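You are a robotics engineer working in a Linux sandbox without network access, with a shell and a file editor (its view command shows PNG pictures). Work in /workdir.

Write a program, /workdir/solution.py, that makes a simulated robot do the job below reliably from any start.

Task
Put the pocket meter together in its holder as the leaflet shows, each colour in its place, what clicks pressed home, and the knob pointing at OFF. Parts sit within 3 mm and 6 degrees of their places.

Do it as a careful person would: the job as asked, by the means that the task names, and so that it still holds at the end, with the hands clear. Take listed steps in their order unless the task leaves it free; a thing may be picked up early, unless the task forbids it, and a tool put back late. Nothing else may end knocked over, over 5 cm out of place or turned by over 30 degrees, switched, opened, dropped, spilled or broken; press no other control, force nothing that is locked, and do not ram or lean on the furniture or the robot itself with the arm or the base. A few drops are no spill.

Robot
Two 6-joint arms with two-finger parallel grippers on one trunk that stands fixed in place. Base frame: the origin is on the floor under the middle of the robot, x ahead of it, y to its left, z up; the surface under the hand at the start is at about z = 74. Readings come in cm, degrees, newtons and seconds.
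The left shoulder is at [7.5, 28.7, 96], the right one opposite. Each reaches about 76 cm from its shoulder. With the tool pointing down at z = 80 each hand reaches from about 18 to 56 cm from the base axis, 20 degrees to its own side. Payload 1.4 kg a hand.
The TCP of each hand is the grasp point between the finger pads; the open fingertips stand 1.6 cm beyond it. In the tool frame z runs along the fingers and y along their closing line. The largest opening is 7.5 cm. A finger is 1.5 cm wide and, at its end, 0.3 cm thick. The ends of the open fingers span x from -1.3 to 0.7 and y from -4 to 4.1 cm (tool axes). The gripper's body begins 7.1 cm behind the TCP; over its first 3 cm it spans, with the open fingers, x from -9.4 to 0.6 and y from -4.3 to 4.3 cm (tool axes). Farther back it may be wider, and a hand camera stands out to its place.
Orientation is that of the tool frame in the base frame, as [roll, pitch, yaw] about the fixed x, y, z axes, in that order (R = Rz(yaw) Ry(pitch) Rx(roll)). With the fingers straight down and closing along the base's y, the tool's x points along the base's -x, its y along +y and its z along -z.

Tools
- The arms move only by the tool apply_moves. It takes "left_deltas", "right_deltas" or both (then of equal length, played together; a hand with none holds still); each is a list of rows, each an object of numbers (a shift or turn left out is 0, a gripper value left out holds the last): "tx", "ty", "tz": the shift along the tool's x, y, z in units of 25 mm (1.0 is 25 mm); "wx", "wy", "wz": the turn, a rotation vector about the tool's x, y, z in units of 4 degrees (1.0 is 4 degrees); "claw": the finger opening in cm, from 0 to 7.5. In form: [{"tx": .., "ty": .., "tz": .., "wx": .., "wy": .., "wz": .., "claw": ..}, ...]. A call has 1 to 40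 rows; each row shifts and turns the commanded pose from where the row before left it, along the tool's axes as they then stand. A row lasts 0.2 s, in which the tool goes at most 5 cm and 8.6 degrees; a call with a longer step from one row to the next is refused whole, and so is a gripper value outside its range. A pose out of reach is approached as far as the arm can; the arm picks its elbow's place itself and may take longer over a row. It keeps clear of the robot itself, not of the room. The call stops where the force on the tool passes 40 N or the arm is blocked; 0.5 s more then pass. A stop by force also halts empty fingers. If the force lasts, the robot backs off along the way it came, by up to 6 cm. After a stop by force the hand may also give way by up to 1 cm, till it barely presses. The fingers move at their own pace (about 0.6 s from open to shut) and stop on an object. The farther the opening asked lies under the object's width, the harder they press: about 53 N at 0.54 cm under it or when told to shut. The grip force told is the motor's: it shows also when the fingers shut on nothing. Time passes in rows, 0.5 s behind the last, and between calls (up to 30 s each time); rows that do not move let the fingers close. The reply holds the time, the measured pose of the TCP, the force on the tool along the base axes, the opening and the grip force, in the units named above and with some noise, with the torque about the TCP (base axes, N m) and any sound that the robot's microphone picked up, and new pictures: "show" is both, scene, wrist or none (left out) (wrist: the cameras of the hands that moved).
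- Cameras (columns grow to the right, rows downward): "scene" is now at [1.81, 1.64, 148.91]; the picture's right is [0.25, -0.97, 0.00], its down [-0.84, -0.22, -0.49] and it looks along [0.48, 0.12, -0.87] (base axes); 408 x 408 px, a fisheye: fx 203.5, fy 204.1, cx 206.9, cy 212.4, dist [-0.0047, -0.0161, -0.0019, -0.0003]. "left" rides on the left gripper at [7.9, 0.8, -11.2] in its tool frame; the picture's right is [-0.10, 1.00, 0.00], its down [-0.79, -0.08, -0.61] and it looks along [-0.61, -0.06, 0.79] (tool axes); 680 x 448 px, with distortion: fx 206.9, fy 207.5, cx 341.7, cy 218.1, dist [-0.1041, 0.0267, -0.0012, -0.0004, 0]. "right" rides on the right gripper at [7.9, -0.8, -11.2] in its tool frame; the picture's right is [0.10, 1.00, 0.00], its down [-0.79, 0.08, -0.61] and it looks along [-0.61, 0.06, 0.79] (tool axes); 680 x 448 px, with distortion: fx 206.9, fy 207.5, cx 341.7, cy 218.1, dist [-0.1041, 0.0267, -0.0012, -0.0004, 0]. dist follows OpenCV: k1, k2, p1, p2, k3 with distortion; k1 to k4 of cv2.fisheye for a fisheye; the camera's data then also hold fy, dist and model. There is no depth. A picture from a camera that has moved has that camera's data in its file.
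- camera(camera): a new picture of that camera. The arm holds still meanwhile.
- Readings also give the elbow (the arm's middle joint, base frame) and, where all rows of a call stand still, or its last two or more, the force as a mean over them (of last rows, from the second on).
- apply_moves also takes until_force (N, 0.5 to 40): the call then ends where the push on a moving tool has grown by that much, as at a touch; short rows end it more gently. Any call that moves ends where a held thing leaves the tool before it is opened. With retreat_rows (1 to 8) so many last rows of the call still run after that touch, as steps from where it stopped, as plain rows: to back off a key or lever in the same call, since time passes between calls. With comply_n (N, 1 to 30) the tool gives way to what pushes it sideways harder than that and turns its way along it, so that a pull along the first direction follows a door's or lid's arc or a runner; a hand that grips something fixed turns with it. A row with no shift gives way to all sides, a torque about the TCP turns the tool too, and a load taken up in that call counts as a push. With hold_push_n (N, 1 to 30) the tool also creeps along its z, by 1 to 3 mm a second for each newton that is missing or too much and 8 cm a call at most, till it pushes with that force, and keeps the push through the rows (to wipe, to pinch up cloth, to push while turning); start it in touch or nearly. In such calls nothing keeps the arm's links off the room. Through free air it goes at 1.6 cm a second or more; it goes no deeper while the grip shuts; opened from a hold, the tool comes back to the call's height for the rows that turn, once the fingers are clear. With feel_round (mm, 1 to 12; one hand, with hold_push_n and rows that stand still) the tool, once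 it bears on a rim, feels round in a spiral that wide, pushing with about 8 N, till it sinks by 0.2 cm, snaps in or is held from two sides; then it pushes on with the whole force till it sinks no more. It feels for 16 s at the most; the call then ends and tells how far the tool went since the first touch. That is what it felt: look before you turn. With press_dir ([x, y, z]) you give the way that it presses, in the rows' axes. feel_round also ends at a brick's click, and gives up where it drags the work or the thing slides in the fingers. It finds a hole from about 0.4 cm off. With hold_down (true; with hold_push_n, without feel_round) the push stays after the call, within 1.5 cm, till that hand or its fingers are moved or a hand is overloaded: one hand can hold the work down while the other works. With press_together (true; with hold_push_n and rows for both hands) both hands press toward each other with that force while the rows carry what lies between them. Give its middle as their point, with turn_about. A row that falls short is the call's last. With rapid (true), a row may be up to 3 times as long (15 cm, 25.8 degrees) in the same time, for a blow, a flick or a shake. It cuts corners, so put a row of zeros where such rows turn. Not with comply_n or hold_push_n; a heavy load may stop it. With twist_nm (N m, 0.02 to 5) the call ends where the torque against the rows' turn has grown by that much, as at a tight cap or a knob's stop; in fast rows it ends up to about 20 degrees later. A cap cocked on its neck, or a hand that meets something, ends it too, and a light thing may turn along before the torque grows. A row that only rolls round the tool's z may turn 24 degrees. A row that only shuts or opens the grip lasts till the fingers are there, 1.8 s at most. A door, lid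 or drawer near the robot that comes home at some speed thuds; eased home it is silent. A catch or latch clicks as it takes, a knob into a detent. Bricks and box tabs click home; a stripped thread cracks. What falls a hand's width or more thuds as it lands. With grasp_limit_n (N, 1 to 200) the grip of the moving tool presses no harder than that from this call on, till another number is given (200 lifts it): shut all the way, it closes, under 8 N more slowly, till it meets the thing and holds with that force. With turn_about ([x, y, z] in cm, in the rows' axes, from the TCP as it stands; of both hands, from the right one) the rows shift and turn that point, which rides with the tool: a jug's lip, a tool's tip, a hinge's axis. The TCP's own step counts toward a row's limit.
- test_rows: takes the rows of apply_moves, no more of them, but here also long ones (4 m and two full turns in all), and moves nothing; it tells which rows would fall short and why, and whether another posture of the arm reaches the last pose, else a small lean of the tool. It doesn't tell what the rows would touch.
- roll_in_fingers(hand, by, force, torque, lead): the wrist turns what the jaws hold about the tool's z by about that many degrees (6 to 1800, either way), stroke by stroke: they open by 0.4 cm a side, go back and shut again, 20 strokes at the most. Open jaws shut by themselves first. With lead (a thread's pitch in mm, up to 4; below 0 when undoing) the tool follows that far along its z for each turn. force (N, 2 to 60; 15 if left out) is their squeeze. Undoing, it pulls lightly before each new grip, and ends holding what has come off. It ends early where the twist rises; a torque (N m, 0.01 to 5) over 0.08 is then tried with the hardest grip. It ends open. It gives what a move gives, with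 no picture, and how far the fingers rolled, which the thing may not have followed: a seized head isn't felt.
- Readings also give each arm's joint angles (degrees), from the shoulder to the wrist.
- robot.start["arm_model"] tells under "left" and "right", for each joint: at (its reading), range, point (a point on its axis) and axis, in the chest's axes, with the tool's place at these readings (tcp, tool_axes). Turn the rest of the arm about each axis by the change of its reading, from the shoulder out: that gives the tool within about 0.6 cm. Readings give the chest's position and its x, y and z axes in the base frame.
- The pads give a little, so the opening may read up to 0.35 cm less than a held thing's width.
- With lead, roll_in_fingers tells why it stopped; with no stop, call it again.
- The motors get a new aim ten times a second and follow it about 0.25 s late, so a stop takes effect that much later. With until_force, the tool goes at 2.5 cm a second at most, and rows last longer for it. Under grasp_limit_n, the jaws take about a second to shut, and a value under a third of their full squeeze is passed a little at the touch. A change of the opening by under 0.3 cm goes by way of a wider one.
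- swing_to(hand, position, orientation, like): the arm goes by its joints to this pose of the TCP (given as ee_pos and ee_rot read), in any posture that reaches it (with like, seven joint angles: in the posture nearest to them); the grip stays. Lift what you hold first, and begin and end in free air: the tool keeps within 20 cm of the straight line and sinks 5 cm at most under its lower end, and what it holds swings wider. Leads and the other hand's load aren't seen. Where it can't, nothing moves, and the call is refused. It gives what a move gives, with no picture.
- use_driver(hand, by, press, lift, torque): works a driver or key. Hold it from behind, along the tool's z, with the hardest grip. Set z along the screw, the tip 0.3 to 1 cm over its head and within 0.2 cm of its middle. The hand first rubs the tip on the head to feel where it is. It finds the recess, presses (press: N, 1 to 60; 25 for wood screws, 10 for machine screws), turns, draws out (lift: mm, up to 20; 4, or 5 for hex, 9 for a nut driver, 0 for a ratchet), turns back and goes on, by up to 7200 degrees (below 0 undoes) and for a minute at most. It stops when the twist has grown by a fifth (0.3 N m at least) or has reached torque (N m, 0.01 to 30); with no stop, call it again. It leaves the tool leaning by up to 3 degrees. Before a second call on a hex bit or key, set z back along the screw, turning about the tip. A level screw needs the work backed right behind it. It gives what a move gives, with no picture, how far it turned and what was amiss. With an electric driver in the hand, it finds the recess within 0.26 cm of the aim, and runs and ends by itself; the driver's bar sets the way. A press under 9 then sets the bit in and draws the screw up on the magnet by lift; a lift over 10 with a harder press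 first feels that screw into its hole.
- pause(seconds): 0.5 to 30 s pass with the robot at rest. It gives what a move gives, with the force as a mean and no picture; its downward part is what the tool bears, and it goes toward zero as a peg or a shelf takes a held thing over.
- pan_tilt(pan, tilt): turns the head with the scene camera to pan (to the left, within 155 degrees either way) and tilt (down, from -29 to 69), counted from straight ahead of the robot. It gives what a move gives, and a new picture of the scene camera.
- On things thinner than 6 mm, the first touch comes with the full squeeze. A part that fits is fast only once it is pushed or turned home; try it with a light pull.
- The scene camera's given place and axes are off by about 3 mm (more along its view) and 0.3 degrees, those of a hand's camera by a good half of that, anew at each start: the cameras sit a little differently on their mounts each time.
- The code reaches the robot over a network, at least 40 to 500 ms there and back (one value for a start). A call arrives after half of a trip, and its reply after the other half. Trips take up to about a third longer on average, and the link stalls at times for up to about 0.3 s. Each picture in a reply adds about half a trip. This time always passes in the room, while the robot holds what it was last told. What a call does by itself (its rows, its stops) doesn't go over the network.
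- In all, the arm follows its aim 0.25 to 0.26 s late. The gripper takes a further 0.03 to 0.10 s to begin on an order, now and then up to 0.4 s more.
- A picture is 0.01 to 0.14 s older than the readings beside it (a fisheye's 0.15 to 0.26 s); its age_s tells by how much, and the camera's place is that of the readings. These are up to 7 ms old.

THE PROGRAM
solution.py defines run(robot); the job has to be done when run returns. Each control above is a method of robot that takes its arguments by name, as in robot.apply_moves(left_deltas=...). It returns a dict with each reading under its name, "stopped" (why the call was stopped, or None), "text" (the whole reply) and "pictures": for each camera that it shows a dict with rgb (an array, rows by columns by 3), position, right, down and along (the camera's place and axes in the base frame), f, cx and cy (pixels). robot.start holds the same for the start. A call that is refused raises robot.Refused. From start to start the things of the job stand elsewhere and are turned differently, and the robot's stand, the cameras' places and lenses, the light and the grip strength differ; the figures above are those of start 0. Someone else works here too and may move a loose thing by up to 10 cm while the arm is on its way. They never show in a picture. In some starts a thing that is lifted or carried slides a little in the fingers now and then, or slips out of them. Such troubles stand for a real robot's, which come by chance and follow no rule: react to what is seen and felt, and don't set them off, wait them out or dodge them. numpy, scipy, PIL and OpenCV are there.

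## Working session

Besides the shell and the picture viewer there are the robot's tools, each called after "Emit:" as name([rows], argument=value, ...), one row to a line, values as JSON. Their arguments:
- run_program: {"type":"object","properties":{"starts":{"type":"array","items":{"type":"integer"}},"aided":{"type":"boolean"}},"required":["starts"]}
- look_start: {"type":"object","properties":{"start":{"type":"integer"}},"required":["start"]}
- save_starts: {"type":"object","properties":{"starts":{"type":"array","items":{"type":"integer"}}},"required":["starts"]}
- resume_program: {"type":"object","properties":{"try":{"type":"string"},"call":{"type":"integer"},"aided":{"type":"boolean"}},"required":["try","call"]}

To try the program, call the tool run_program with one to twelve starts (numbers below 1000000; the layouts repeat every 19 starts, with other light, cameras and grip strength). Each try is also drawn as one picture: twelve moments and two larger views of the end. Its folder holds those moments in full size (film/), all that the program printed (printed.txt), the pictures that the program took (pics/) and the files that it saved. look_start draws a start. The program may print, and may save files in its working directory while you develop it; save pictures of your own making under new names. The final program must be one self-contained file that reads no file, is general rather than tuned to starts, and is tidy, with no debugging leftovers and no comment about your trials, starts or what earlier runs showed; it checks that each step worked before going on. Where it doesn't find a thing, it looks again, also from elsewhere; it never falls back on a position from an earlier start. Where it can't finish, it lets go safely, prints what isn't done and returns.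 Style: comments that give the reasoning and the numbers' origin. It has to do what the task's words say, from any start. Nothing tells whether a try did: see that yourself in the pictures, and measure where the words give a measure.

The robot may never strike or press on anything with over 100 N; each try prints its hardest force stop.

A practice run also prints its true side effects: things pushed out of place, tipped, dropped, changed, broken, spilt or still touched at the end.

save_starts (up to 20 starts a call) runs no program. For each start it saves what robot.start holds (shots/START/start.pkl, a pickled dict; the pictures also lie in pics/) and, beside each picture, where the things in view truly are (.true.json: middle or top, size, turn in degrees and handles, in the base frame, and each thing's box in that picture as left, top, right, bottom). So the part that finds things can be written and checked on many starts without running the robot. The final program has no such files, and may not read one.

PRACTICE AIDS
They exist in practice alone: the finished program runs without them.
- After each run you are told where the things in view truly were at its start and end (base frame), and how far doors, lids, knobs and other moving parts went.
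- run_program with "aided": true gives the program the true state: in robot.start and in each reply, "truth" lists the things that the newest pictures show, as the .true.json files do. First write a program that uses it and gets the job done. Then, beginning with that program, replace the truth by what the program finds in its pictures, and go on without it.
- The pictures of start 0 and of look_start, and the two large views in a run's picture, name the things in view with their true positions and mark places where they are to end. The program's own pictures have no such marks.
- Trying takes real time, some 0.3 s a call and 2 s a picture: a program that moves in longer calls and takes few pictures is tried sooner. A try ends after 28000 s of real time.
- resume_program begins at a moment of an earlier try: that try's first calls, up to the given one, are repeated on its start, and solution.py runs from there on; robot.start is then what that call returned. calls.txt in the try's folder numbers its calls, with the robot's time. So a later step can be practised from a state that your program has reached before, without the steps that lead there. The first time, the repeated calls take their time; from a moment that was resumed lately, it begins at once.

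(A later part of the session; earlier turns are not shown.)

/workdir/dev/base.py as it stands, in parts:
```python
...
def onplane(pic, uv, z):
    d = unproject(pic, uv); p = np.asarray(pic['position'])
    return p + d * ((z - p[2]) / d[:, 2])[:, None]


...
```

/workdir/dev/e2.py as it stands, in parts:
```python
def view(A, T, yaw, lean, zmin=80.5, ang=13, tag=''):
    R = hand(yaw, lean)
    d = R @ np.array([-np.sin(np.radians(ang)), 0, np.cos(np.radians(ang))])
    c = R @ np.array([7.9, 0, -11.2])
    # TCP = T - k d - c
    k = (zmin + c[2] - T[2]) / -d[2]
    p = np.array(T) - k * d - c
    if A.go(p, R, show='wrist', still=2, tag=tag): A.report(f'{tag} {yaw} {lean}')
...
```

```bash
cd /workdir/runs/006_start6; head -52 printed.txt | cut -c1-130
```

```text
0.25 [-0.28 -0.96 -0.76  0.68 -0.64 -0.64] [-0.3 -1.1 -0.7  0.5 -0.6 -0.6] [0.2, 1.0, 1.5] [-0.03, 0.05, -0.04]
0.5 [-0.28 -0.8  -0.66  0.63 -0.4  -0.63] [-0.3 -0.9 -0.7  0.6 -0.4 -0.6] [0.2, 1.0, 1.2] [-0.02, 0.03, -0.01]
0.75 [-0.09 -0.67 -0.68  0.65 -0.1  -0.44] [-0.1 -0.7 -0.7  0.6 -0.1 -0.5] [-0.8, 1.8, 1.6] [0.01, 0.02, -0.03]
1.0 [-0.14 -0.26 -0.66  0.65 -0.11 -0.06] [-0.1 -0.3 -0.7  0.6 -0.   0. ] [-1.9, 1.3, 0.4] [-0.03, -0.02, -0.06]
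1.25 [ 0.06 -0.29 -0.6   0.57  0.28  0.14] [ 0.1 -0.3 -0.7  0.6  0.3  0.2] [-1.7, 2.6, 0.7] [-0.07, 0.01, -0.04]
1.5 [ 0.06 -0.29 -0.6   0.57  0.28  0.14] [ 0.1 -0.3 -0.7  0.6  0.3  0.2] [-1.8, 0.5, 0.0] [-0.02, -0.01, -0.07]
1.75 [ 0.24  0.45 -0.77  1.3   0.48  0.31] [ 0.2  0.4 -0.7  1.2  0.5  0.3] [-3.6, 3.0, -0.3] [-0.06, -0.02, -0.04]
2.0 [ 0.32  0.48 -0.82  1.49  0.82  0.79] [ 0.3  0.4 -0.8  1.4  0.8  0.8] [-3.6, 2.7, 0.7] [-0.07, -0.01, -0.06]
2.25 [ 0.33  0.45 -0.77  1.39  0.88  0.9 ] [ 0.3  0.4 -0.8  1.3  0.8  0.9] [-3.1, 1.3, -0.5] [-0.02, 0.01, -0.07]
2.5 [ 0.47  1.25 -1.38  2.06  1.05  1.09] [ 0.5  1.1 -1.3  1.9  1.   1.1] [-4.6, 2.6, -0.4] [0.01, -0.03, -0.03]
2.75 [ 0.58  1.36 -1.45  2.08  1.17  1.31] [ 0.6  1.3 -1.4  2.   1.2  1.3] [-4.1, 2.8, -0.4] [-0.07, -0.02, -0.04]
3.0 [ 0.62  1.45 -1.55  2.09  1.39  1.35] [ 0.6  1.4 -1.5  2.   1.4  1.3] [-4.2, 3.1, -0.3] [-0.04, 0.0, -0.06]
2.75 [ 0.62  1.48 -1.6   2.11  1.4   1.35] [ 0.6  1.4 -1.5  2.   1.4  1.3] [-3.6, 1.9, 0.3] [-0.06, -0.03, -0.05]
2.5 [ 0.61  1.48 -1.78  2.15  1.35  1.33] [ 0.6  1.4 -1.8  2.2  1.4  1.3] [-4.3, 2.4, 1.1] [-0.09, 0.04, -0.06]
2.25 [ 0.61  1.49 -1.84  2.21  1.35  1.34] [ 0.6  1.4 -1.8  2.2  1.4  1.3] [-1.4, 1.1, -0.4] [0.01, 0.02, -0.04]
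2.0 [ 0.62  1.49 -1.84  2.2   1.34  1.24] [ 0.6  1.4 -1.9  2.2  1.4  1.3] [-2.2, 1.1, 0.2] [0.0, -0.01, -0.03]
1.75 [ 0.61  1.5  -1.88  2.24  1.35  1.33] [ 0.6  1.4 -1.9  2.2  1.3  1.3] [0.2, 0.4, 0.1] [-0.01, 0.04, -0.04]
1.5 [ 0.5   1.47 -1.86  2.19  1.24  1.22] [ 0.5  1.4 -1.8  2.2  1.3  1.2] [0.9, -0.4, 0.1] [0.03, 0.03, -0.04]
1.25 [ 0.5   1.47 -1.86  2.19  1.24  1.22] [ 0.5  1.4 -1.8  2.1  1.3  1.2] [1.0, 0.1, 0.4] [0.02, 0.01, 0.01]
1.0 [ 0.46  1.39 -1.75  1.5   1.24  1.23] [ 0.5  1.3 -1.8  1.5  1.2  1.2] [2.5, -1.5, 0.3] [0.03, 0.0, 0.03]
0.75 [ 0.43  1.46 -1.87  1.63  1.19  1.21] [ 0.4  1.3 -1.8  1.5  1.2  1.2] [1.8, -0.8, -0.3] [0.02, -0.04, 0.02]
0.5 [ 0.32  1.4  -1.67  1.51  0.96  1.2 ] [ 0.3  1.3 -1.7  1.5  1.   1.2] [3.0, -1.0, 0.2] [0.03, 0.02, 0.03]
0.25 [ 0.31  1.39 -1.6   1.54  0.92  1.19] [ 0.3  1.3 -1.6  1.4  1.   1.2] [3.1, -2.5, 0.3] [0.03, 0.01, 0.01]
0.0 [ 0.29  1.32 -0.81  0.77  0.63  0.68] [ 0.3  1.3 -0.9  0.8  0.7  0.7] [3.0, -1.4, 0.0] [0.03, 0.0, 0.03]
-0.25 [ 0.3   1.33 -0.84  0.74  0.54  0.68] [ 0.3  1.3 -0.8  0.7  0.5  0.6] [2.9, -2.3, -0.3] [0.06, 0.0, 0.06]
-0.5 [ 0.21  1.29 -0.53  0.31  0.16  0.58] [ 0.3  1.2 -0.6  0.3  0.2  0.5] [4.1, -2.5, -0.9] [0.06, -0.02, 0.04]
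-0.75 [ 0.21  1.09 -0.31  0.18  0.19  0.47] [ 0.2  1.  -0.3  0.1  0.2  0.5] [3.8, -1.7, -0.6] [0.05, 0.03, 0.03]
-1.0 [ 0.07  0.65  0.21 -0.27 -0.16  0.01] [ 0.1  0.6  0.2 -0.4 -0.2 -0.1] [3.6, -2.6, -0.5] [0.01, 0.0, 0.03]
-1.25 [ 0.06  0.51  0.37 -0.43 -0.23 -0.11] [-0.   0.5  0.4 -0.5 -0.3 -0.2] [3.9, -3.0, -1.0] [0.06, 0.03, 0.03]
-1.5 [-0.21  0.28  0.66 -0.76 -0.59 -0.39] [-0.2  0.2  0.7 -0.9 -0.6 -0.4] [5.0, -3.0, 0.0] [0.01, 0.02, 0.06]
-1.75 [-0.29  0.1   0.95 -1.19 -0.8  -0.49] [-0.3  0.1  0.9 -1.2 -0.7 -0.4] [2.8, -2.8, -0.8] [0.07, 0.03, 0.06]
-2.0 [-0.31 -0.13  0.96 -1.21 -0.88 -0.92] [-0.3 -0.2  0.9 -1.2 -0.9 -0.9] [3.2, -2.6, -1.3] [0.06, 0.06, 0.04]
-2.25 [-0.29 -0.41  1.18 -1.28 -0.93 -0.91] [-0.3 -0.5  1.2 -1.3 -0.9 -0.9] [3.6, -3.0, -0.3] [0.06, 0.02, 0.02]
-2.5 [-0.5  -0.85  1.81 -1.86 -1.33 -1.04] [-0.5 -0.9  1.8 -1.9 -1.3 -1.1] [3.8, -2.9, -1.2] [0.02, 0.02, 0.04]
-2.75 [-0.55 -0.86  1.81 -1.85 -1.34 -1.09] [-0.6 -0.9  1.8 -1.9 -1.4 -1.2] [2.9, -1.4, -0.3] [0.04, 0.03, 0.03]
-3.0 [-0.91 -1.27  2.03 -2.18 -1.82 -1.37] [-0.9 -1.2  1.9 -2.1 -1.8 -1.4] [3.6, -2.7, -0.8] [0.01, 0.02, 0.05]
-2 [-0.8  -1.21  2.02 -2.19 -1.73 -1.37] [-0.8 -1.2  1.9 -2.2 -1.7 -1.4] [0.1, -0.5, -0.2] [0.01, 0.01, 0.06]
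-1 [-0.59 -1.15  1.94 -2.05 -1.45 -1.35] [-0.6 -1.1  1.9 -2.1 -1.4 -1.3] [-1.4, 0.9, -0.2] [-0.01, -0.04, -0.01]
0 [-0.52 -1.03  1.47 -1.17 -0.93 -0.85] [-0.5 -1.1  1.4 -1.2 -1.  -0.9] [-4.1, 2.6, 1.2] [-0.03, -0.01, -0.07]
0.5 [-0.16 -0.71  0.82 -0.43 -0.23 -0.28] [-0.2 -0.7  0.7 -0.4 -0.2 -0.3] [-4.4, 2.5, -0.9] [-0.01, -0.02, -0.08]
0.6 [-0.12 -0.69  0.71 -0.25 -0.03 -0.14] [-0.1 -0.7  0.5 -0.2 -0.  -0.1] [-3.0, 2.6, 0.0] [-0.04, -0.01, -0.04]
0.7 [-0.12 -0.66  0.68 -0.26 -0.03 -0.13] [-0.1 -0.6  0.5 -0.2 -0.  -0.1] [-3.1, 1.6, 1.3] [-0.02, -0.03, -0.05]
0.8 [-0.14 -0.15  0.26  0.07 -0.1  -0.12] [-0.1 -0.2  0.3  0.  -0.  -0.1] [-4.4, 2.2, -0.5] [-0.05, -0.03, -0.05]
0.9 [-0.09 -0.15  0.22  0.15 -0.   -0.08] [-0.1 -0.2  0.2  0.1 -0.  -0.1] [-4.2, 2.7, 0.8] [-0.03, 0.0, -0.03]
1.0 [-0.07 -0.12  0.17  0.21  0.09 -0.05] [-0.  -0.2  0.2  0.1  0.2  0. ] [-3.6, 2.6, -1.0] [-0.03, -0.04, -0.07]
1.1 [-0.01 -0.15  0.19  0.17  0.23  0.01] [-0.  -0.2  0.2  0.1  0.2  0. ] [-3.8, 2.7, -0.2] [-0.06, -0.02, -0.05]
1.2 [ 0.05 -0.11  0.18  0.15  0.24  0.06] [-0.  -0.1  0.1  0.1  0.2  0. ] [-3.8, 3.6, 0.0] [-0.05, -0.01, -0.06]
1.2 [ 0.09 -0.12  0.22  0.12  0.25  0.1 ] [ 0.1 -0.1  0.1  0.1  0.2  0. ] [-4.3, 2.0, -0.1] [-0.05, -0.02, -0.06]
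1.2 [ 0.09 -0.11  0.17  0.16  0.25  0.11] [ 0.1 -0.1  0.1  0.1  0.2  0. ] [-3.8, 2.1, 0.3] [-0.02, -0.06, -0.04]
1.5 [ 0.07  0.34 -0.49  0.85  0.34  0.02] [ 0.1  0.4 -0.6  0.8  0.4  0. ] [-3.8, 2.5, -0.1] [-0.04, -0.03, -0.06]
2 [ 0.24  0.62 -0.57  1.09  0.79  0.62] [ 0.3  0.6 -0.7  1.1  0.8  0.6] [-3.9, 3.0, 0.5] [-0.06, -0.03, -0.04]
3 [ 0.71  2.04 -2.23  2.32  1.44  1.35] [ 0.7  2.  -2.2  2.3  1.4  1.4] [-3.8, 2.4, -0.4] [-0.07, 0.02, -0.07]
```

```bash
mkdir -p /workdir/src; cd /workdir/src; cat > a_head.py <<'E'
import cv2
import numpy as np
from scipy.ndimage import gaussian_filter1d
from scipy.spatial import ConvexHull
from scipy.spatial.transform import Rotation


# ---------------------------------------------------------------- poses (4 x 4; cm and degrees)

def pose(xyz=(0, 0, 0), turn=(0, 0, 0)):
    """A pose from a shift and a rotation vector."""
    T = np.eye(4)
    T[:3, :3] = cv2.Rodrigues(np.radians(np.asarray(turn, float)))[0]
    T[:3, 3] = xyz
    return T


def flat(x, y, z, yaw=0.0):
    return pose((x, y, z), (0, 0, yaw))


def inv(T):
    out = np.eye(4)
    out[:3, :3] = T[:3, :3].T
    out[:3, 3] = -T[:3, :3].T @ T[:3, 3]
    return out


def apply(T, points):
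    return np.asarray(points, float) @ T[:3, :3].T + T[:3, 3]


def rotvec(R):
    return np.degrees(Rotation.from_matrix(R[:3, :3]).as_rotvec())


def gap(T, ref):
    """How T lies from ref: shift and rotation vector, both along the common frame's axes."""
    return np.r_[T[:3, 3] - ref[:3, 3], rotvec(T[:3, :3] @ ref[:3, :3].T)]


def nudge(T, step):
    """The inverse of gap: T shifted, and turned about its own origin."""
    out = pose(T[:3, 3] + step[:3], step[3:])
    out[:3, :3] = out[:3, :3] @ T[:3, :3]
    return out


def yaw_of(T):
    return np.degrees(np.arctan2(T[1, 0] - T[0, 1], T[0, 0] + T[1, 1]))


def tilt_of(T):
    return np.degrees(np.arccos(np.clip(T[2, 2], -1, 1)))


def wrap(angle, period=360.0):
    return (angle + period / 2) % period - period / 2


def norm(v):
    return float(np.linalg.norm(v))
E
cat > b_solids.py <<'E'


# ---------------------------------------------------------------- shapes made of convex solids

class Solid:
    """The convex hull of some points, with a colour. A solid that is not `traced` only hides and
    backs other things; its own edges are not used for measuring."""

    def __init__(self, points, colour, traced=True):
        self.points = np.asarray(points, float)
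        self.colour = np.asarray(colour, float)
        hull = ConvexHull(self.points)
        self.planes = hull.equations[np.unique(hull.equations.round(5) + 0.0, axis=0, return_index=True)[1]]
        self.middle = (self.points.min(0) + self.points.max(0)) / 2
        self.radius = np.linalg.norm(self.points - self.middle, axis=1).max()
        normals = hull.equations[:, :3]
        self.edges = [np.r_[self.points[face[k - 1]], self.points[face[k - 2]], normals[i], normals[j]]
                      for i, face in enumerate(hull.simplices) for k, j in enumerate(hull.neighbors[i])
                      if traced and j > i and normals[i] @ normals[j] < 0.9995]


def box(x0, x1, y0, y1, z0, z1, colour, traced=True):
    return Solid([(x, y, z) for x in (x0, x1) for y in (y0, y1) for z in (z0, z1)], colour, traced)


def slab(x, y, long, wide, z0, z1, colour, traced=True):
    return box(x - long / 2, x + long / 2, y - wide / 2, y + wide / 2, z0, z1, colour, traced)


def round_(x, y, profile, colour, traced=True, frame=np.eye(4)):
    """A solid of revolution about z from (diameter, height) pairs; 24 sides are round to 0.4 %."""
    a = np.radians(np.arange(0, 360, 15))
    rings = [np.c_[x + 0.503 * d * np.cos(a), y + 0.503 * d * np.sin(a), np.full(24, z)] for d, z in profile]
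    return Solid(apply(frame, np.vstack(rings)), colour, traced)


def disc(x, y, diameter, z0, z1, colour, traced=True, frame=np.eye(4)):
    return round_(x, y, [(diameter, z0), (diameter, z1)], colour, traced, frame)


class Shape:
    def __init__(self, solids):
        self.solids = solids
        self.edges = np.array([e for s in solids for e in s.edges]).reshape(-1, 4, 3)
        self.owner = np.array([i for i, s in enumerate(solids) for _ in s.edges], int)
        self.points = np.vstack([s.points for s in solids])
        self.middles = np.array([s.middle for s in solids])
        self.radii = np.array([s.radius for s in solids])


def cast(bodies, eye, rays):
    """Follows unit rays from the eye into (shape, pose) bodies: distance, colour and body hit."""
    depth = np.full(len(rays), np.inf)
    colour = np.full((len(rays), 3), np.nan)
    which = np.full(len(rays), -1)
    for index, (shape, T) in enumerate(bodies):
        origin, local = apply(inv(T), eye), rays @ T[:3, :3]
        towards = shape.middles - origin
        reach = (towards ** 2).sum(1) - shape.radii ** 2
        near = towards @ local.T > np.where(reach > 0, np.sqrt(np.abs(reach)), -np.inf)[:, None]
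        for solid, mask in zip(shape.solids, near):
            ids = np.flatnonzero(mask)
            if not len(ids):
                continue
            slope = solid.planes[:, :3] @ local[ids].T + 1e-12
            t = -(solid.planes[:, :3] @ origin + solid.planes[:, 3])[:, None] / slope
            entries = np.where(slope < 0, t, -np.inf)
            entry = entries.max(0)
            hit = (entry > 0) & (entry < np.where(slope > 0, t, np.inf).min(0)) & (entry < depth[ids])
            ids = ids[hit]
            up = solid.planes[entries[:, hit].argmax(0), :3] @ T[2, :3]
            # The light comes from above: upright faces show at about 0.6 of a level one's value.
            colour[ids] = solid.colour * (0.6 + 0.4 * np.maximum(up, -0.3))[:, None]
            depth[ids], which[ids] = entry[hit], index
    return depth, colour, which
E
cat > d_vision.py <<'E'


# ---------------------------------------------------------------- pictures

# Brightness and two colour differences; these weigh more, as shade and glare change them less.
CHANNELS = np.array([[0.33, 0.34, 0.33], [0.8, -0.8, 0.0], [-0.4, -0.4, 0.8]], np.float32)
ACROSS = np.arange(-3.75, 4, 0.5)       # where, in pixels, an edge's expected profile is sampled


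class View:
    """One picture, its lens, and the camera's pose (right, down, along), first as it was read."""

    def __init__(self, picture):
        self.rgb = np.asarray(picture['rgb'], np.float32)
        self.image = self.rgb @ CHANNELS.T
        self.focal = np.array([picture['f'], picture.get('fy', picture['f'])])
        self.centre = np.array([picture['cx'], picture['cy']])
        self.dist = np.asarray(picture['dist'], float)
        self.fisheye = picture['model'] == 'fisheye'
        self.T = np.eye(4)
        self.T[:3, :3] = Rotation.from_matrix(np.c_[picture['right'], picture['down'], picture['along']]).as_matrix()
        self.T[:3, 3] = picture['position']
        self.read = self.T.copy()

    def bend(self, n):
        x, y = n[..., 0], n[..., 1]
        r2 = x * x + y * y
        if self.fisheye:
            angle = np.arctan(np.sqrt(r2) + 1e-9)
            return n * (angle * np.polyval([*self.dist[::-1], 1], angle ** 2) / (np.sqrt(r2) + 1e-9))[..., None]
        k1, k2, p1, p2, k3 = self.dist
        scale = 1 + r2 * (k1 + r2 * (k2 + r2 * k3))
        return np.stack([x * scale + 2 * p1 * x * y + p2 * (r2 + 2 * x * x),
                         y * scale + 2 * p2 * x * y + p1 * (r2 + 2 * y * y)], -1)

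    def project(self, points):
        local = apply(inv(self.T), points)
        return self.bend(local[..., :2] / np.maximum(local[..., 2:], 0.05)) * self.focal + self.centre

    def rays(self, pixels):
        K = np.array([[self.focal[0], 0, self.centre[0]], [0, self.focal[1], self.centre[1]], [0, 0, 1]])
        pixels = np.asarray(pixels, float).reshape(-1, 1, 2)
        if self.fisheye:
            n = cv2.fisheye.undistortPoints(pixels, K, self.dist)
        else:
            n = cv2.undistortPointsIter(pixels, K, self.dist, None, None, (cv2.TERM_CRITERIA_COUNT, 15, 0))
        rays = np.c_[n.reshape(-1, 2), np.ones(len(n))] @ self.T[:3, :3].T
        return rays / np.linalg.norm(rays, axis=1)[:, None]

    def on_level(self, pixels, z):
        rays = self.rays(pixels)
        return self.T[:3, 3] + rays * ((z - self.T[2, 3]) / rays[:, 2])[:, None]

    def shows(self, pixels, margin=4):
        """Inside the picture, and not in the hand cameras' far corners, which are smeared."""
        size = np.array(self.rgb.shape[1::-1])
        return ((pixels > margin) & (pixels < size - 1 - margin)).all(-1) \
            & (np.linalg.norm((pixels - self.centre) / self.focal, axis=-1) < 1.45)

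    def sample(self, image, pixels):
        """Values at a two-dimensional array of pixels."""
        return cv2.remap(image, pixels.astype(np.float32), None, cv2.INTER_LINEAR, borderMode=cv2.BORDER_REPLICATE)


class Trace:
    """Points on those edges of bodies[index] that a view should show, each with the change of
    colour that is expected across it."""

    def __init__(self, view, bodies, index, spacing=3.0):
        shape, T = bodies[index]
        eye = view.T[:3, 3]
        a, b, n1, n2 = shape.edges.transpose(1, 0, 2)
        to_eye = apply(inv(T), eye) - a
        front1, front2 = (to_eye * n1).sum(1) > 0, (to_eye * n2).sum(1) > 0
        outline_or_crease = (front1 != front2) | (front1 & ((n1 * n2).sum(1) < 0.8))
        length = np.linalg.norm(b - a, axis=1) * view.focal[0] / np.linalg.norm(to_eye, axis=1)
        ends = np.cumsum(length * outline_or_crease)
        marks = np.arange(spacing / 2, ends[-1], spacing)
        edge = np.searchsorted(ends, marks)
        points = b[edge] + (a - b)[edge] * ((ends[edge] - marks) / length[edge])[:, None]
        world = apply(T, points)
        pixels = view.project(world)
        along = view.project(apply(T, points + 1e-3 * (b - a)[edge])) - pixels
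        normal = np.c_[-along[:, 1], along[:, 0]] / (np.linalg.norm(along, axis=1)[:, None] + 1e-12)
        distance = np.linalg.norm(world - eye, axis=1)
        keep = np.flatnonzero(view.shows(pixels))
        keep = keep[cast(bodies, eye, (world[keep] - eye) / distance[keep, None])[0] > distance[keep] - 0.03]
        self.profile = np.zeros((0, len(ACROSS) - 1, 3))
        if len(keep):
            spots = pixels[keep, None] + normal[keep, None] * ACROSS[:, None]
            colours = cast(bodies, eye, view.rays(spots))[1].reshape(len(keep), -1, 3)
            self.profile = np.nan_to_num(np.diff(colours @ CHANNELS.T, axis=1))
        clear = np.linalg.norm(self.profile[:, len(ACROSS) // 2 - 1], axis=1) > 12
        keep, self.profile = keep[clear], self.profile[clear]
        self.view, self.index = view, index
        self.points, self.normal, self.solid = points[keep], normal[keep], shape.owner[edge[keep]]
        self.pixels = pixels[keep]

    def respond(self, T, reach):
        """Slides each expected profile across its edge, in half pixels to +-reach. Gives the shifts
        and how strongly the picture answers (1: just as expected)."""
        shifts = np.arange(-2 * reach, 2 * reach + 1) / 2
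        self.pixels = self.view.project(apply(T, self.points))
        if not len(self.points):
            return shifts, np.zeros((0, len(shifts)))
        steps = np.arange(ACROSS[0] - reach, ACROSS[-1] + reach + 0.1, 0.5)
        seen = self.view.sample(self.view.image, self.pixels[:, None] + self.normal[:, None] * steps[:, None])
        taps = self.profile * np.exp(-0.5 * ((ACROSS[1:] - 0.25) / 2.0) ** 2)[:, None]

        def slide(change):
            windows = np.lib.stride_tricks.sliding_window_view(change, taps.shape[1], axis=1)
            return gaussian_filter1d(np.einsum('nsck,nkc->ns', windows, taps), 1.0, axis=1, mode='nearest')

        # The same done to the expected profile, blurred as the lens does (about 0.8 px), gives the
        # answer's proper height, and how far neighbouring edges pull its peak aside.
        ideal = slide(gaussian_filter1d(np.pad(self.profile, ((0, 0), (4, 4), (0, 0))), 1.6, axis=1))
        self.strength = np.sqrt(np.maximum(ideal[:, 4], 1e-6))
        self.pull = 0.5 * peak_between(ideal[:, 3], ideal[:, 4], ideal[:, 5])
        return shifts, slide(np.diff(seen, axis=1)) / self.strength[:, None] ** 2

    def measure(self, T, reach):
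        """Finds each edge within reach: sets where it lies along its normal, and its weight."""
        shifts, answer = self.respond(T, reach)
        self.found = self.weight = self.answer = np.zeros(len(answer))
        if not len(answer):
            return
        inner = answer[:, 1:-1]
        peaks = (inner > answer[:, :-2]) & (inner >= answer[:, 2:])
        merit = np.where(peaks, np.minimum(inner, 1.0 + 0.1 * inner) * np.exp(-(shifts[1:-1] / reach) ** 2), 0)
        best, rows = merit.argmax(1) + 1, np.arange(len(answer))
        shift = shifts[best] + 0.5 * peak_between(*(answer[rows, best + k] for k in (-1, 0, 1))) - self.pull
        self.found = (self.pixels * self.normal).sum(1) + shift
        self.answer = np.where(merit.max(1) > 0, answer[rows, best], 0)
        # Edges of under about 30 grey levels (strength 13) count for less; so do weak answers.
        self.weight = np.clip(self.answer * self.strength / 13, 0, 1) ** 2 * np.clip(self.answer * 3 - 0.45, 0, 1)

    def misses(self, T):
        return self.found - (self.view.project(apply(T, self.points)) * self.normal).sum(1)

    def slopes(self, T, about):
        """Pixels along each normal for a shift (cm) of the body and a turn (degrees) about a point."""
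        world = apply(T, self.points)
        pixels = self.view.project(world)
        shift = np.stack([((self.view.project(world + 1e-3 * e) - pixels) * self.normal).sum(1) / 1e-3
                          for e in np.eye(3)], 1)
        return np.c_[shift, np.radians(np.cross(world - about, shift))]

    def score(self, T):
        """The share of the expected edges that the picture shows within about half a pixel."""
        self.measure(T, 2)
        if len(self.points) < 6:
            return 0.0
        weight = np.minimum(self.strength / 20, 1)
        good = np.clip(self.answer * 2, 0, 1) * np.exp(-0.5 * (self.misses(T) / 0.7) ** 2)
        return float(good @ weight / weight.sum())


def peak_between(left, middle, right):
    """The top of a parabola through three values, in steps from the middle one."""
    return np.clip(0.5 * (right - left) / np.maximum(2 * middle - left - right, 1e-9), -1.5, 1.5)


def solve(traces, poses, get, put, prior, sigma, reaches, camera=False):
    """Robust least squares for one pose, of a body or (camera) of a view, from traced edges.
    get and put read and write that pose; it is held to prior by sigma (cm, degrees, or a matrix of
    information). Gives the information matrix that the edges alone hold."""
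    stiff = np.diag(1 / np.square(sigma)) if np.ndim(sigma) == 1 else sigma
    information = np.zeros((6, 6))
    for reach in reaches:
        for trace in traces:
            trace.measure(poses(trace), reach)
        J = np.vstack([t.slopes(poses(t), get()[:3, 3]) for t in traces]) * (-1 if camera else 1)
        miss = np.concatenate([t.misses(poses(t)) for t in traces])
        weight = np.concatenate([t.weight for t in traces])
        off, step = gap(get(), prior), np.zeros(6)
        for width in np.geomspace(reach, max(0.4, reach / 6), 6):
            # Neighbouring points err together, so each counts as if it were good to 0.6 px only.
            w = weight / (1 + ((miss - J @ step) / width) ** 2) ** 2 / 0.6 ** 2
            information = J.T @ (J * w[:, None])
            step = np.linalg.solve(information + stiff, J.T @ (w * miss) - stiff @ off)
        put(nudge(get(), step))
    return information


def fit_view(view, bodies, indices, sigma, rounds=((8, 5), (3, 2, 2)), spacing=4.0, prior=None):
    """Corrects the camera's pose by bodies whose places are known. Gives the edges' score."""
    prior = view.T.copy() if prior is None else prior
    for reaches in rounds:
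        traces = [Trace(view, bodies, i, spacing) for i in indices]
        view.information = solve(traces, lambda t: bodies[t.index][1], lambda: view.T,
                                 lambda T: setattr(view, 'T', T), prior, sigma, reaches, camera=True)
    counts = [len(t.points) for t in traces]
    return np.dot([t.score(bodies[t.index][1]) for t in traces], counts) / max(sum(counts), 1)
E
cat > c_models.py <<'E'


# ---------------------------------------------------------------- the things
TABLE = 74.0
BLUE, PURPLE, GREY, DARK, STEEL = (85, 120, 145), (85, 60, 135), (150, 158, 152), (55, 56, 58), (175, 178, 180)
CREAM, GREEN = (215, 212, 185), (40, 120, 45)
SH = {}
SH['table'] = Shape([box(-60, 60, -22, 70, -3, 0, BLUE, False)])
SH['back'] = Shape([slab(0, 0, 16.4, 6.0, 0.5, 3.0, PURPLE), slab(0, 0, 18, 9.6, 0, 0.5, STEEL, False)])
SH['mat'] = Shape([slab(0, 0, 23, 18.4, 0, 0.8, GREY)])
SH['tray'] = Shape([slab(0, 0, 20, 15.2, 0, 0.8, DARK)])
SH['front'] = Shape([slab(0, 0, 16.4, 6.0, 0, 1.8, CREAM)])
SH['board'] = Shape([slab(0, 0, 15.3, 4.9, 0, 0.16, GREEN)])
E
cd /workdir/dev; cat > lib.py <<'E'
import glob, pickle, json, sys
for f in sorted(glob.glob('/workdir/src/[a-z]_*.py')): exec(compile(open(f).read(), f, 'exec'))
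np.set_printoptions(suppress=True, linewidth=200, precision=3)
from PIL import Image, ImageDraw
def loadpic(path):
    p = json.load(open(path[:-4] + '.json')); p['rgb'] = np.array(Image.open(path).convert('RGB')); return p
def render(view, bodies, crop=None, ss=1):
    h, w = view.rgb.shape[:2]; l, t, r, b = crop or (0, 0, w, h)
    u, v = np.meshgrid(l + (np.arange((r - l) * ss) + .5) / ss - .5, t + (np.arange((b - t) * ss) + .5) / ss - .5)
    c = cast(bodies, view.T[:3, 3], view.rays(np.stack([u, v], -1)))[1]
    return np.nan_to_num(c).reshape(*u.shape, 3).clip(0, 255).astype(np.uint8)
def overlay(view, bodies, indices, crop=None, sc=3, spacing=2.5):
    h, w = view.rgb.shape[:2]; l, t, r, b = crop or (0, 0, w, h)
    im = cv2.warpAffine(view.rgb.astype(np.uint8), np.array([[sc, 0, (.5 - l) * sc - .5], [0, sc, (.5 - t) * sc - .5]]), ((r - l) * sc, (b - t) * sc), flags=cv2.INTER_CUBIC)
    for i in indices:
        tr = Trace(view, bodies, i, spacing); tr.measure(bodies[i][1], 2); m = tr.misses(bodies[i][1])
        for p, wt, mm in zip(tr.pixels, tr.weight, m):
            q = ((p - [l, t] + .5) * sc - .5) * 16
            cv2.circle(im, (int(q[0]), int(q[1])), 14, (0, 255, 0) if wt > .3 and abs(mm) < .6 else (255, 255, 0) if wt > .3 else (255, 0, 0), -1, cv2.LINE_AA, 4)
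    return im[::-1, ::-1] if not view.fisheye else im
def sheet(ims, cols, path='/tmp/a.png', labels=None):
    w = max(i.shape[1] for i in ims); h = max(i.shape[0] for i in ims)
    W = Image.new('RGB', (w * cols, h * ((len(ims) + cols - 1) // cols)))
    for k, im in enumerate(ims):
        W.paste(Image.fromarray(np.ascontiguousarray(im)), ((k % cols) * w, (k // cols) * h))
        if labels: ImageDraw.Draw(W).text(((k % cols) * w + 3, (k // cols) * h + 3), str(labels[k]), fill='yellow')
    W.save(path)
def ortho(view, T, xr, yr, z, ppc=60, grid=True):
    """top view of plane z in frame T: X up, Y left"""
    xs = np.arange(xr[1], xr[0], -1 / ppc); ys = np.arange(yr[1], yr[0], -1 / ppc)
    Y, X = np.meshgrid(ys, xs)
    px = view.project(apply(T, np.stack([X, Y, np.full_like(X, z)], -1)))
    im = cv2.remap(view.rgb, px.astype(np.float32), None, cv2.INTER_CUBIC).clip(0, 255).astype(np.uint8)
    if grid:
        for x in range(int(np.ceil(xr[0])), int(xr[1]) + 1):
            for y in range(int(np.ceil(yr[0])), int(yr[1]) + 1):
                cv2.drawMarker(im, (int(round((yr[1] - y) * ppc)), int(round((xr[1] - x) * ppc))), (0, 255, 255) if x and y else (255, 0, 0), cv2.MARKER_CROSS, 7)
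    return im
E
cat > /tmp/t1.py <<'E'
import sys; sys.path.insert(0,'/workdir/dev')
from lib import *
import time
B=[(SH['table'],flat(38.5,13,74)),(SH['back'],flat(38.5,13,74)),(SH['mat'],flat(42.2,-3.5,74,2)),(SH['tray'],flat(42.3,31.4,74,-14)),(SH['front'],flat(43.3,35.4,74.8,-14)),(SH['board'],flat(41.2,27,75.8,-14))]
files=[f for f in sorted(glob.glob('/workdir/runs/004_start3/pics/*.png')) if '000_' not in f]
out={}; ims=[]; last={}
for f in files:
    v=View(loadpic(f)); t=time.time(); side=f[-8]
    best=None
    for k in range(5 if side in last else 25):
        v.T=v.read@last[side] if side in last else v.read
        if k: v.T=nudge(v.T,np.r_[np.random.randn(3)*.3,np.random.randn(3)*2.5])
        s=fit_view(v,B,[1,2,3,4,5],np.array([1,1,1,4,4,4.]),rounds=((16,12),(8,5),(3,2)),spacing=5)
        if best is None or s>best[0]: best=(s,v.T)
    v.T=best[1]; last[side]=inv(v.read)@v.T; out[f]=v.T
    print(f[-13:-4],round(best[0],2),gap(v.T,v.read).round(2),round(time.time()-t,1))
    if len(out)%9==1: ims.append(overlay(v,B,[1,2,3,4,5],sc=1))
pickle.dump(out,open('/workdir/dev/poses004.pkl','wb'))
sheet(ims,3)
E
python3 /tmp/t1.py
```

```text
/003_left 0.51 [ 0.85  1.12  0.98  1.62  3.63 -2.85] 5.9
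/005_left 0.61 [ 0.96  0.8   0.82  1.44  3.72 -2.88] 1.0
/006_left 0.49 [ 0.7   1.16  0.47  3.13  4.31 -2.45] 1.1
/007_left 0.47 [ 0.53  1.39  0.54  3.29  3.93 -2.63] 1.3
/009_left 0.61 [ 0.19  0.7   0.42  2.57  4.54 -2.87] 1.3
/010_left 0.49 [ 0.11  0.12  0.16  1.32  4.29 -3.  ] 1.1
/012_left 0.48 [-0.05  0.67  0.11  2.02  4.46 -2.51] 1.2
/013_left 0.52 [-0.09  0.41  0.2   1.9   4.61 -2.41] 1.1
/014_left 0.59 [ 0.7   0.83  0.97  0.85  3.11 -2.96] 1.1
/016_left 0.52 [ 1.09  1.    0.72  3.11  3.   -2.45] 1.0
/017_left 0.55 [ 1.53  0.26  0.86  3.43  2.74 -2.43] 0.7
/019_left 0.54 [ 1.75  0.65  1.22  4.33  3.31 -3.24] 0.7
/020_left 0.51 [ 0.81  0.18  1.1   4.33  1.84 -2.13] 0.7
/021_left 0.5 [ 1.12  0.22  0.1   2.03  2.55 -2.15] 0.8
/024_left 0.54 [ 0.79  0.67  1.04 -0.26  4.46 -2.84] 1.1
/026_left 0.66 [ 0.52  0.51  0.78 -0.08  3.19 -2.98] 1.0
/027_left 0.64 [ 0.29  0.67  0.34  1.06  4.2  -2.39] 1.0
/028_left 0.6 [ 0.29  0.75  0.42  1.11  4.51 -2.39] 1.3
/030_left 0.72 [-0.18  0.33  0.68 -0.1   4.65 -3.07] 1.0
/031_left 0.63 [ 0.11 -0.34  0.28 -0.09  4.46 -3.09] 0.8
/033_left 0.57 [ 0.1   0.01  0.56 -0.37  6.69 -1.79] 0.9
/034_left 0.62 [-0.51 -0.04  0.46 -0.19  4.98 -2.91] 0.9
/035_left 0.62 [ 0.69  0.78  0.88 -0.53  3.5  -2.54] 1.0
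/037_left 0.61 [ 0.84  0.63  0.34  0.89  3.63 -2.38] 1.1
/038_left 0.55 [ 1.21  0.23  0.22  0.88  3.14 -2.51] 1.1
/040_left 0.61 [ 0.96 -0.04  0.03  0.39  2.99 -2.62] 1.1
/041_left 0.59 [ 0.89 -0.07  0.22  0.3   2.37 -2.51] 1.0
/044_left 0.71 [ 0.7   0.33  0.78 -0.89  3.81 -2.74] 0.9
/045_left 0.68 [ 0.34  0.11  0.32  0.28  4.27 -2.48] 1.0
/046_left 0.57 [ 1.   -0.02 -0.05 -0.61  3.04 -2.33] 1.2
/048_left 0.65 [-0.79 -0.37  0.46 -1.33  4.22 -3.62] 0.7
053_right 0.61 [-0.35 -0.04 -0.18  0.4  -1.58  1.19] 5.3
054_right 0.52 [-0.26 -0.16 -0.1  -0.21 -1.43  1.21] 1.2
055_right 0.54 [ 0.13 -0.03  0.31  0.47 -1.91  1.62] 1.1
057_right 0.55 [-0.42  0.01 -0.06  0.14 -1.87  1.75] 1.2
058_right 0.86 [-0.56  0.2  -0.63  0.5  -1.87  1.18] 0.7
060_right 0.56 [-0.36 -0.09 -0.02 -0.74 -1.33  0.91] 1.1
061_right 0.67 [-0.48 -0.04  0.16 -0.04 -2.28  1.37] 1.0
062_right 0.58 [-0.24 -0.29  0.04 -0.01 -1.7   1.31] 1.2
064_right 0.61 [ 0.12  0.12  0.28  0.65 -2.04  1.48] 1.1
065_right 0.61 [-0.27 -0.03  0.04  0.44 -1.62  1.78] 1.1
067_right 0.91 [-0.52  0.26  0.05  0.16 -1.05  1.22] 0.4
068_right 0.61 [-0.22  0.12 -0.3  -0.42 -2.14  1.29] 1.0
070_right 0.64 [-0.15  0.11 -0.19 -0.03 -2.37  1.45] 1.0
071_right 0.69 [ 0.09 -0.    0.2   0.6  -2.22  1.36] 1.0
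072_right 0.68 [-0.42 -0.02 -0.01  0.24 -1.95  1.61] 1.0
074_right 0.83 [-0.02  0.41 -0.07 -0.57 -0.2   0.3 ] 0.4
075_right 0.67 [ 0.83  0.22 -0.48 -0.25 -1.48  1.89] 0.9
076_right 0.68 [-0.17 -0.07 -0.02 -0.23 -2.23  1.47] 0.9
078_right 0.61 [ 0.15  0.01  0.22  0.57 -2.26  1.3 ] 1.1
079_right 0.98 [-0.   -0.09  0.3  -1.25  0.88  0.65] 0.4
081_right 0.73 [-0.38 -0.34 -0.08 -0.22 -1.71  1.47] 0.7
```

View /tmp/a.png

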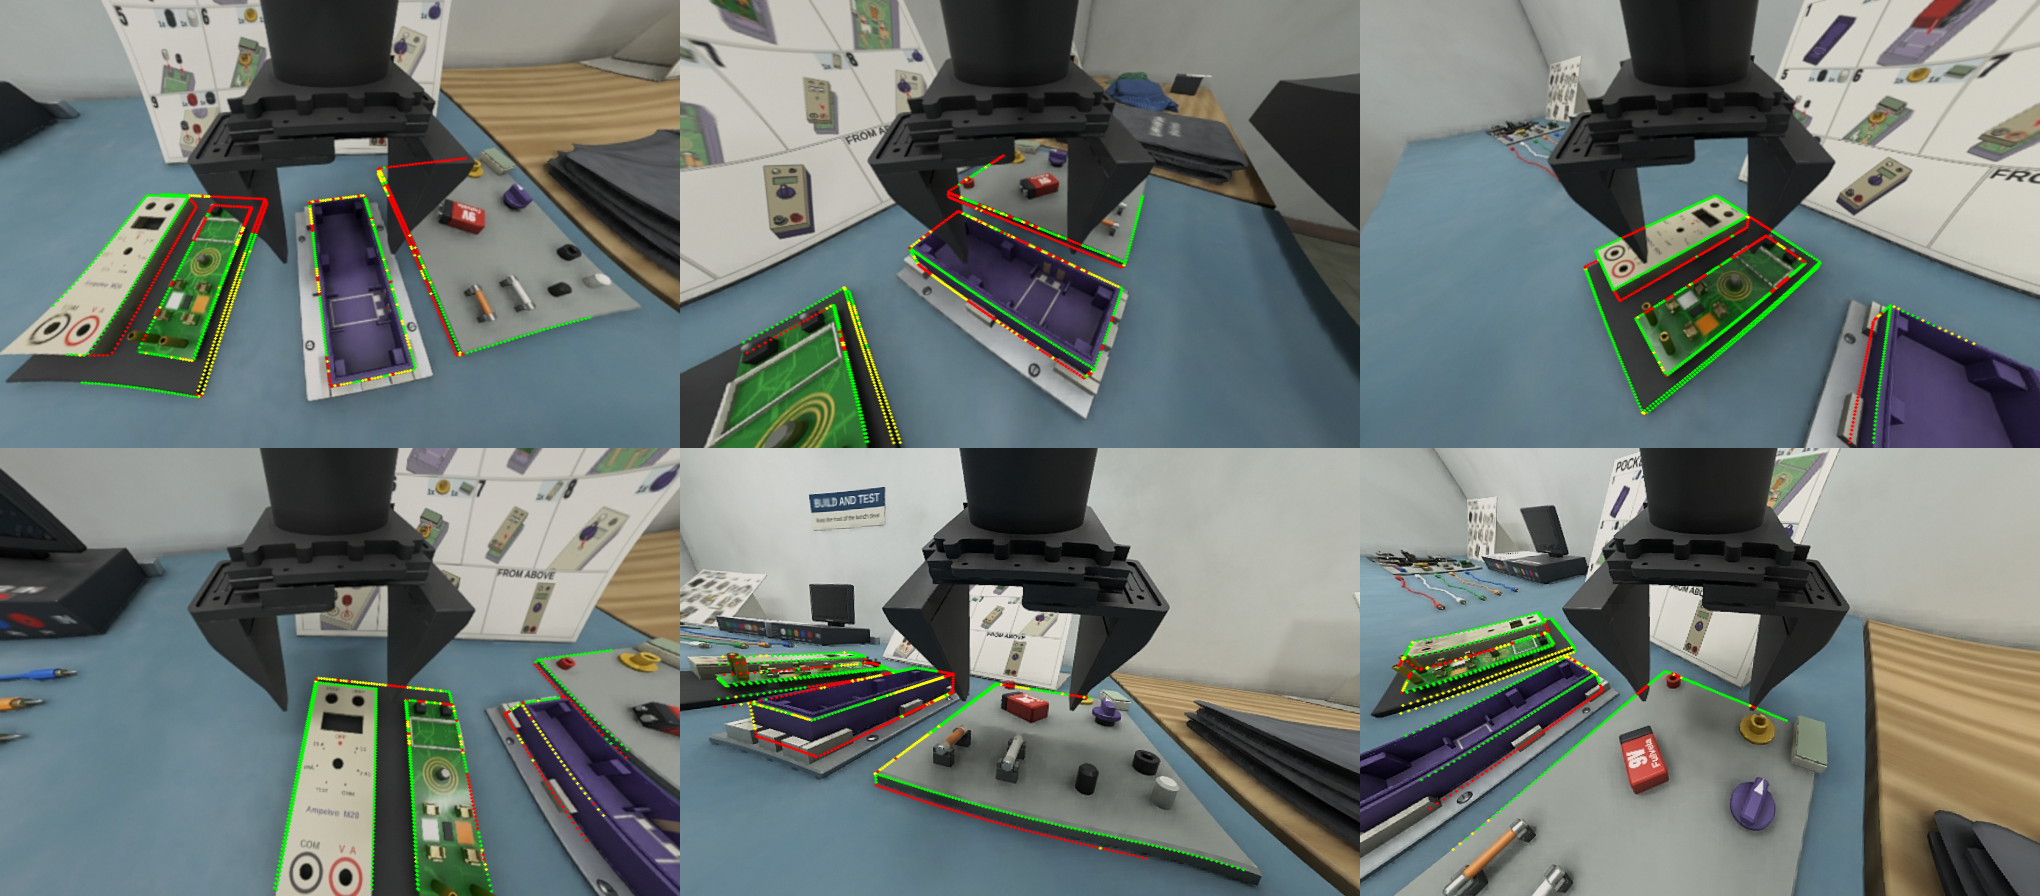

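```bash
cd /workdir/dev; cat > /tmp/t2.py <<'E'
import sys; sys.path.insert(0,'/workdir/dev')
from lib import *
P=pickle.load(open('poses004.pkl','rb'))
def V(n):
    f=[k for k in P if f'/{n}_' in k][0]; v=View(loadpic(f)); v.T=P[f]; return v
M=flat(38.5,13,74); Bd=flat(41.2,27,75.8,-14); F=flat(43.3,35.4,74.8,-14)
sheet([ortho(V('017'),M,(-10,10),(-5,5),0.4,50),ortho(V('017'),M,(-10,10),(-5,5),2.9,50),ortho(V('010'),M,(-10,10),(-5,5),0.75,50),ortho(V('010'),M,(-10,10),(-5,5),2.6,50)],4)
sheet([ortho(V('038'),Bd,(-8.5,8.5),(-3.2,3.2),0.16,70),ortho(V('027'),Bd,(-8.5,8.5),(-3.2,3.2),0.16,70),ortho(V('034'),Bd,(-8.5,8.5),(-3.2,3.2),0.16,70),ortho(V('044'),F,(-8.5,8.5),(-3.2,3.2),1.8,70)],4,'/tmp/b.png')
E
python3 /tmp/t2.py
```

```text
(no output)
```

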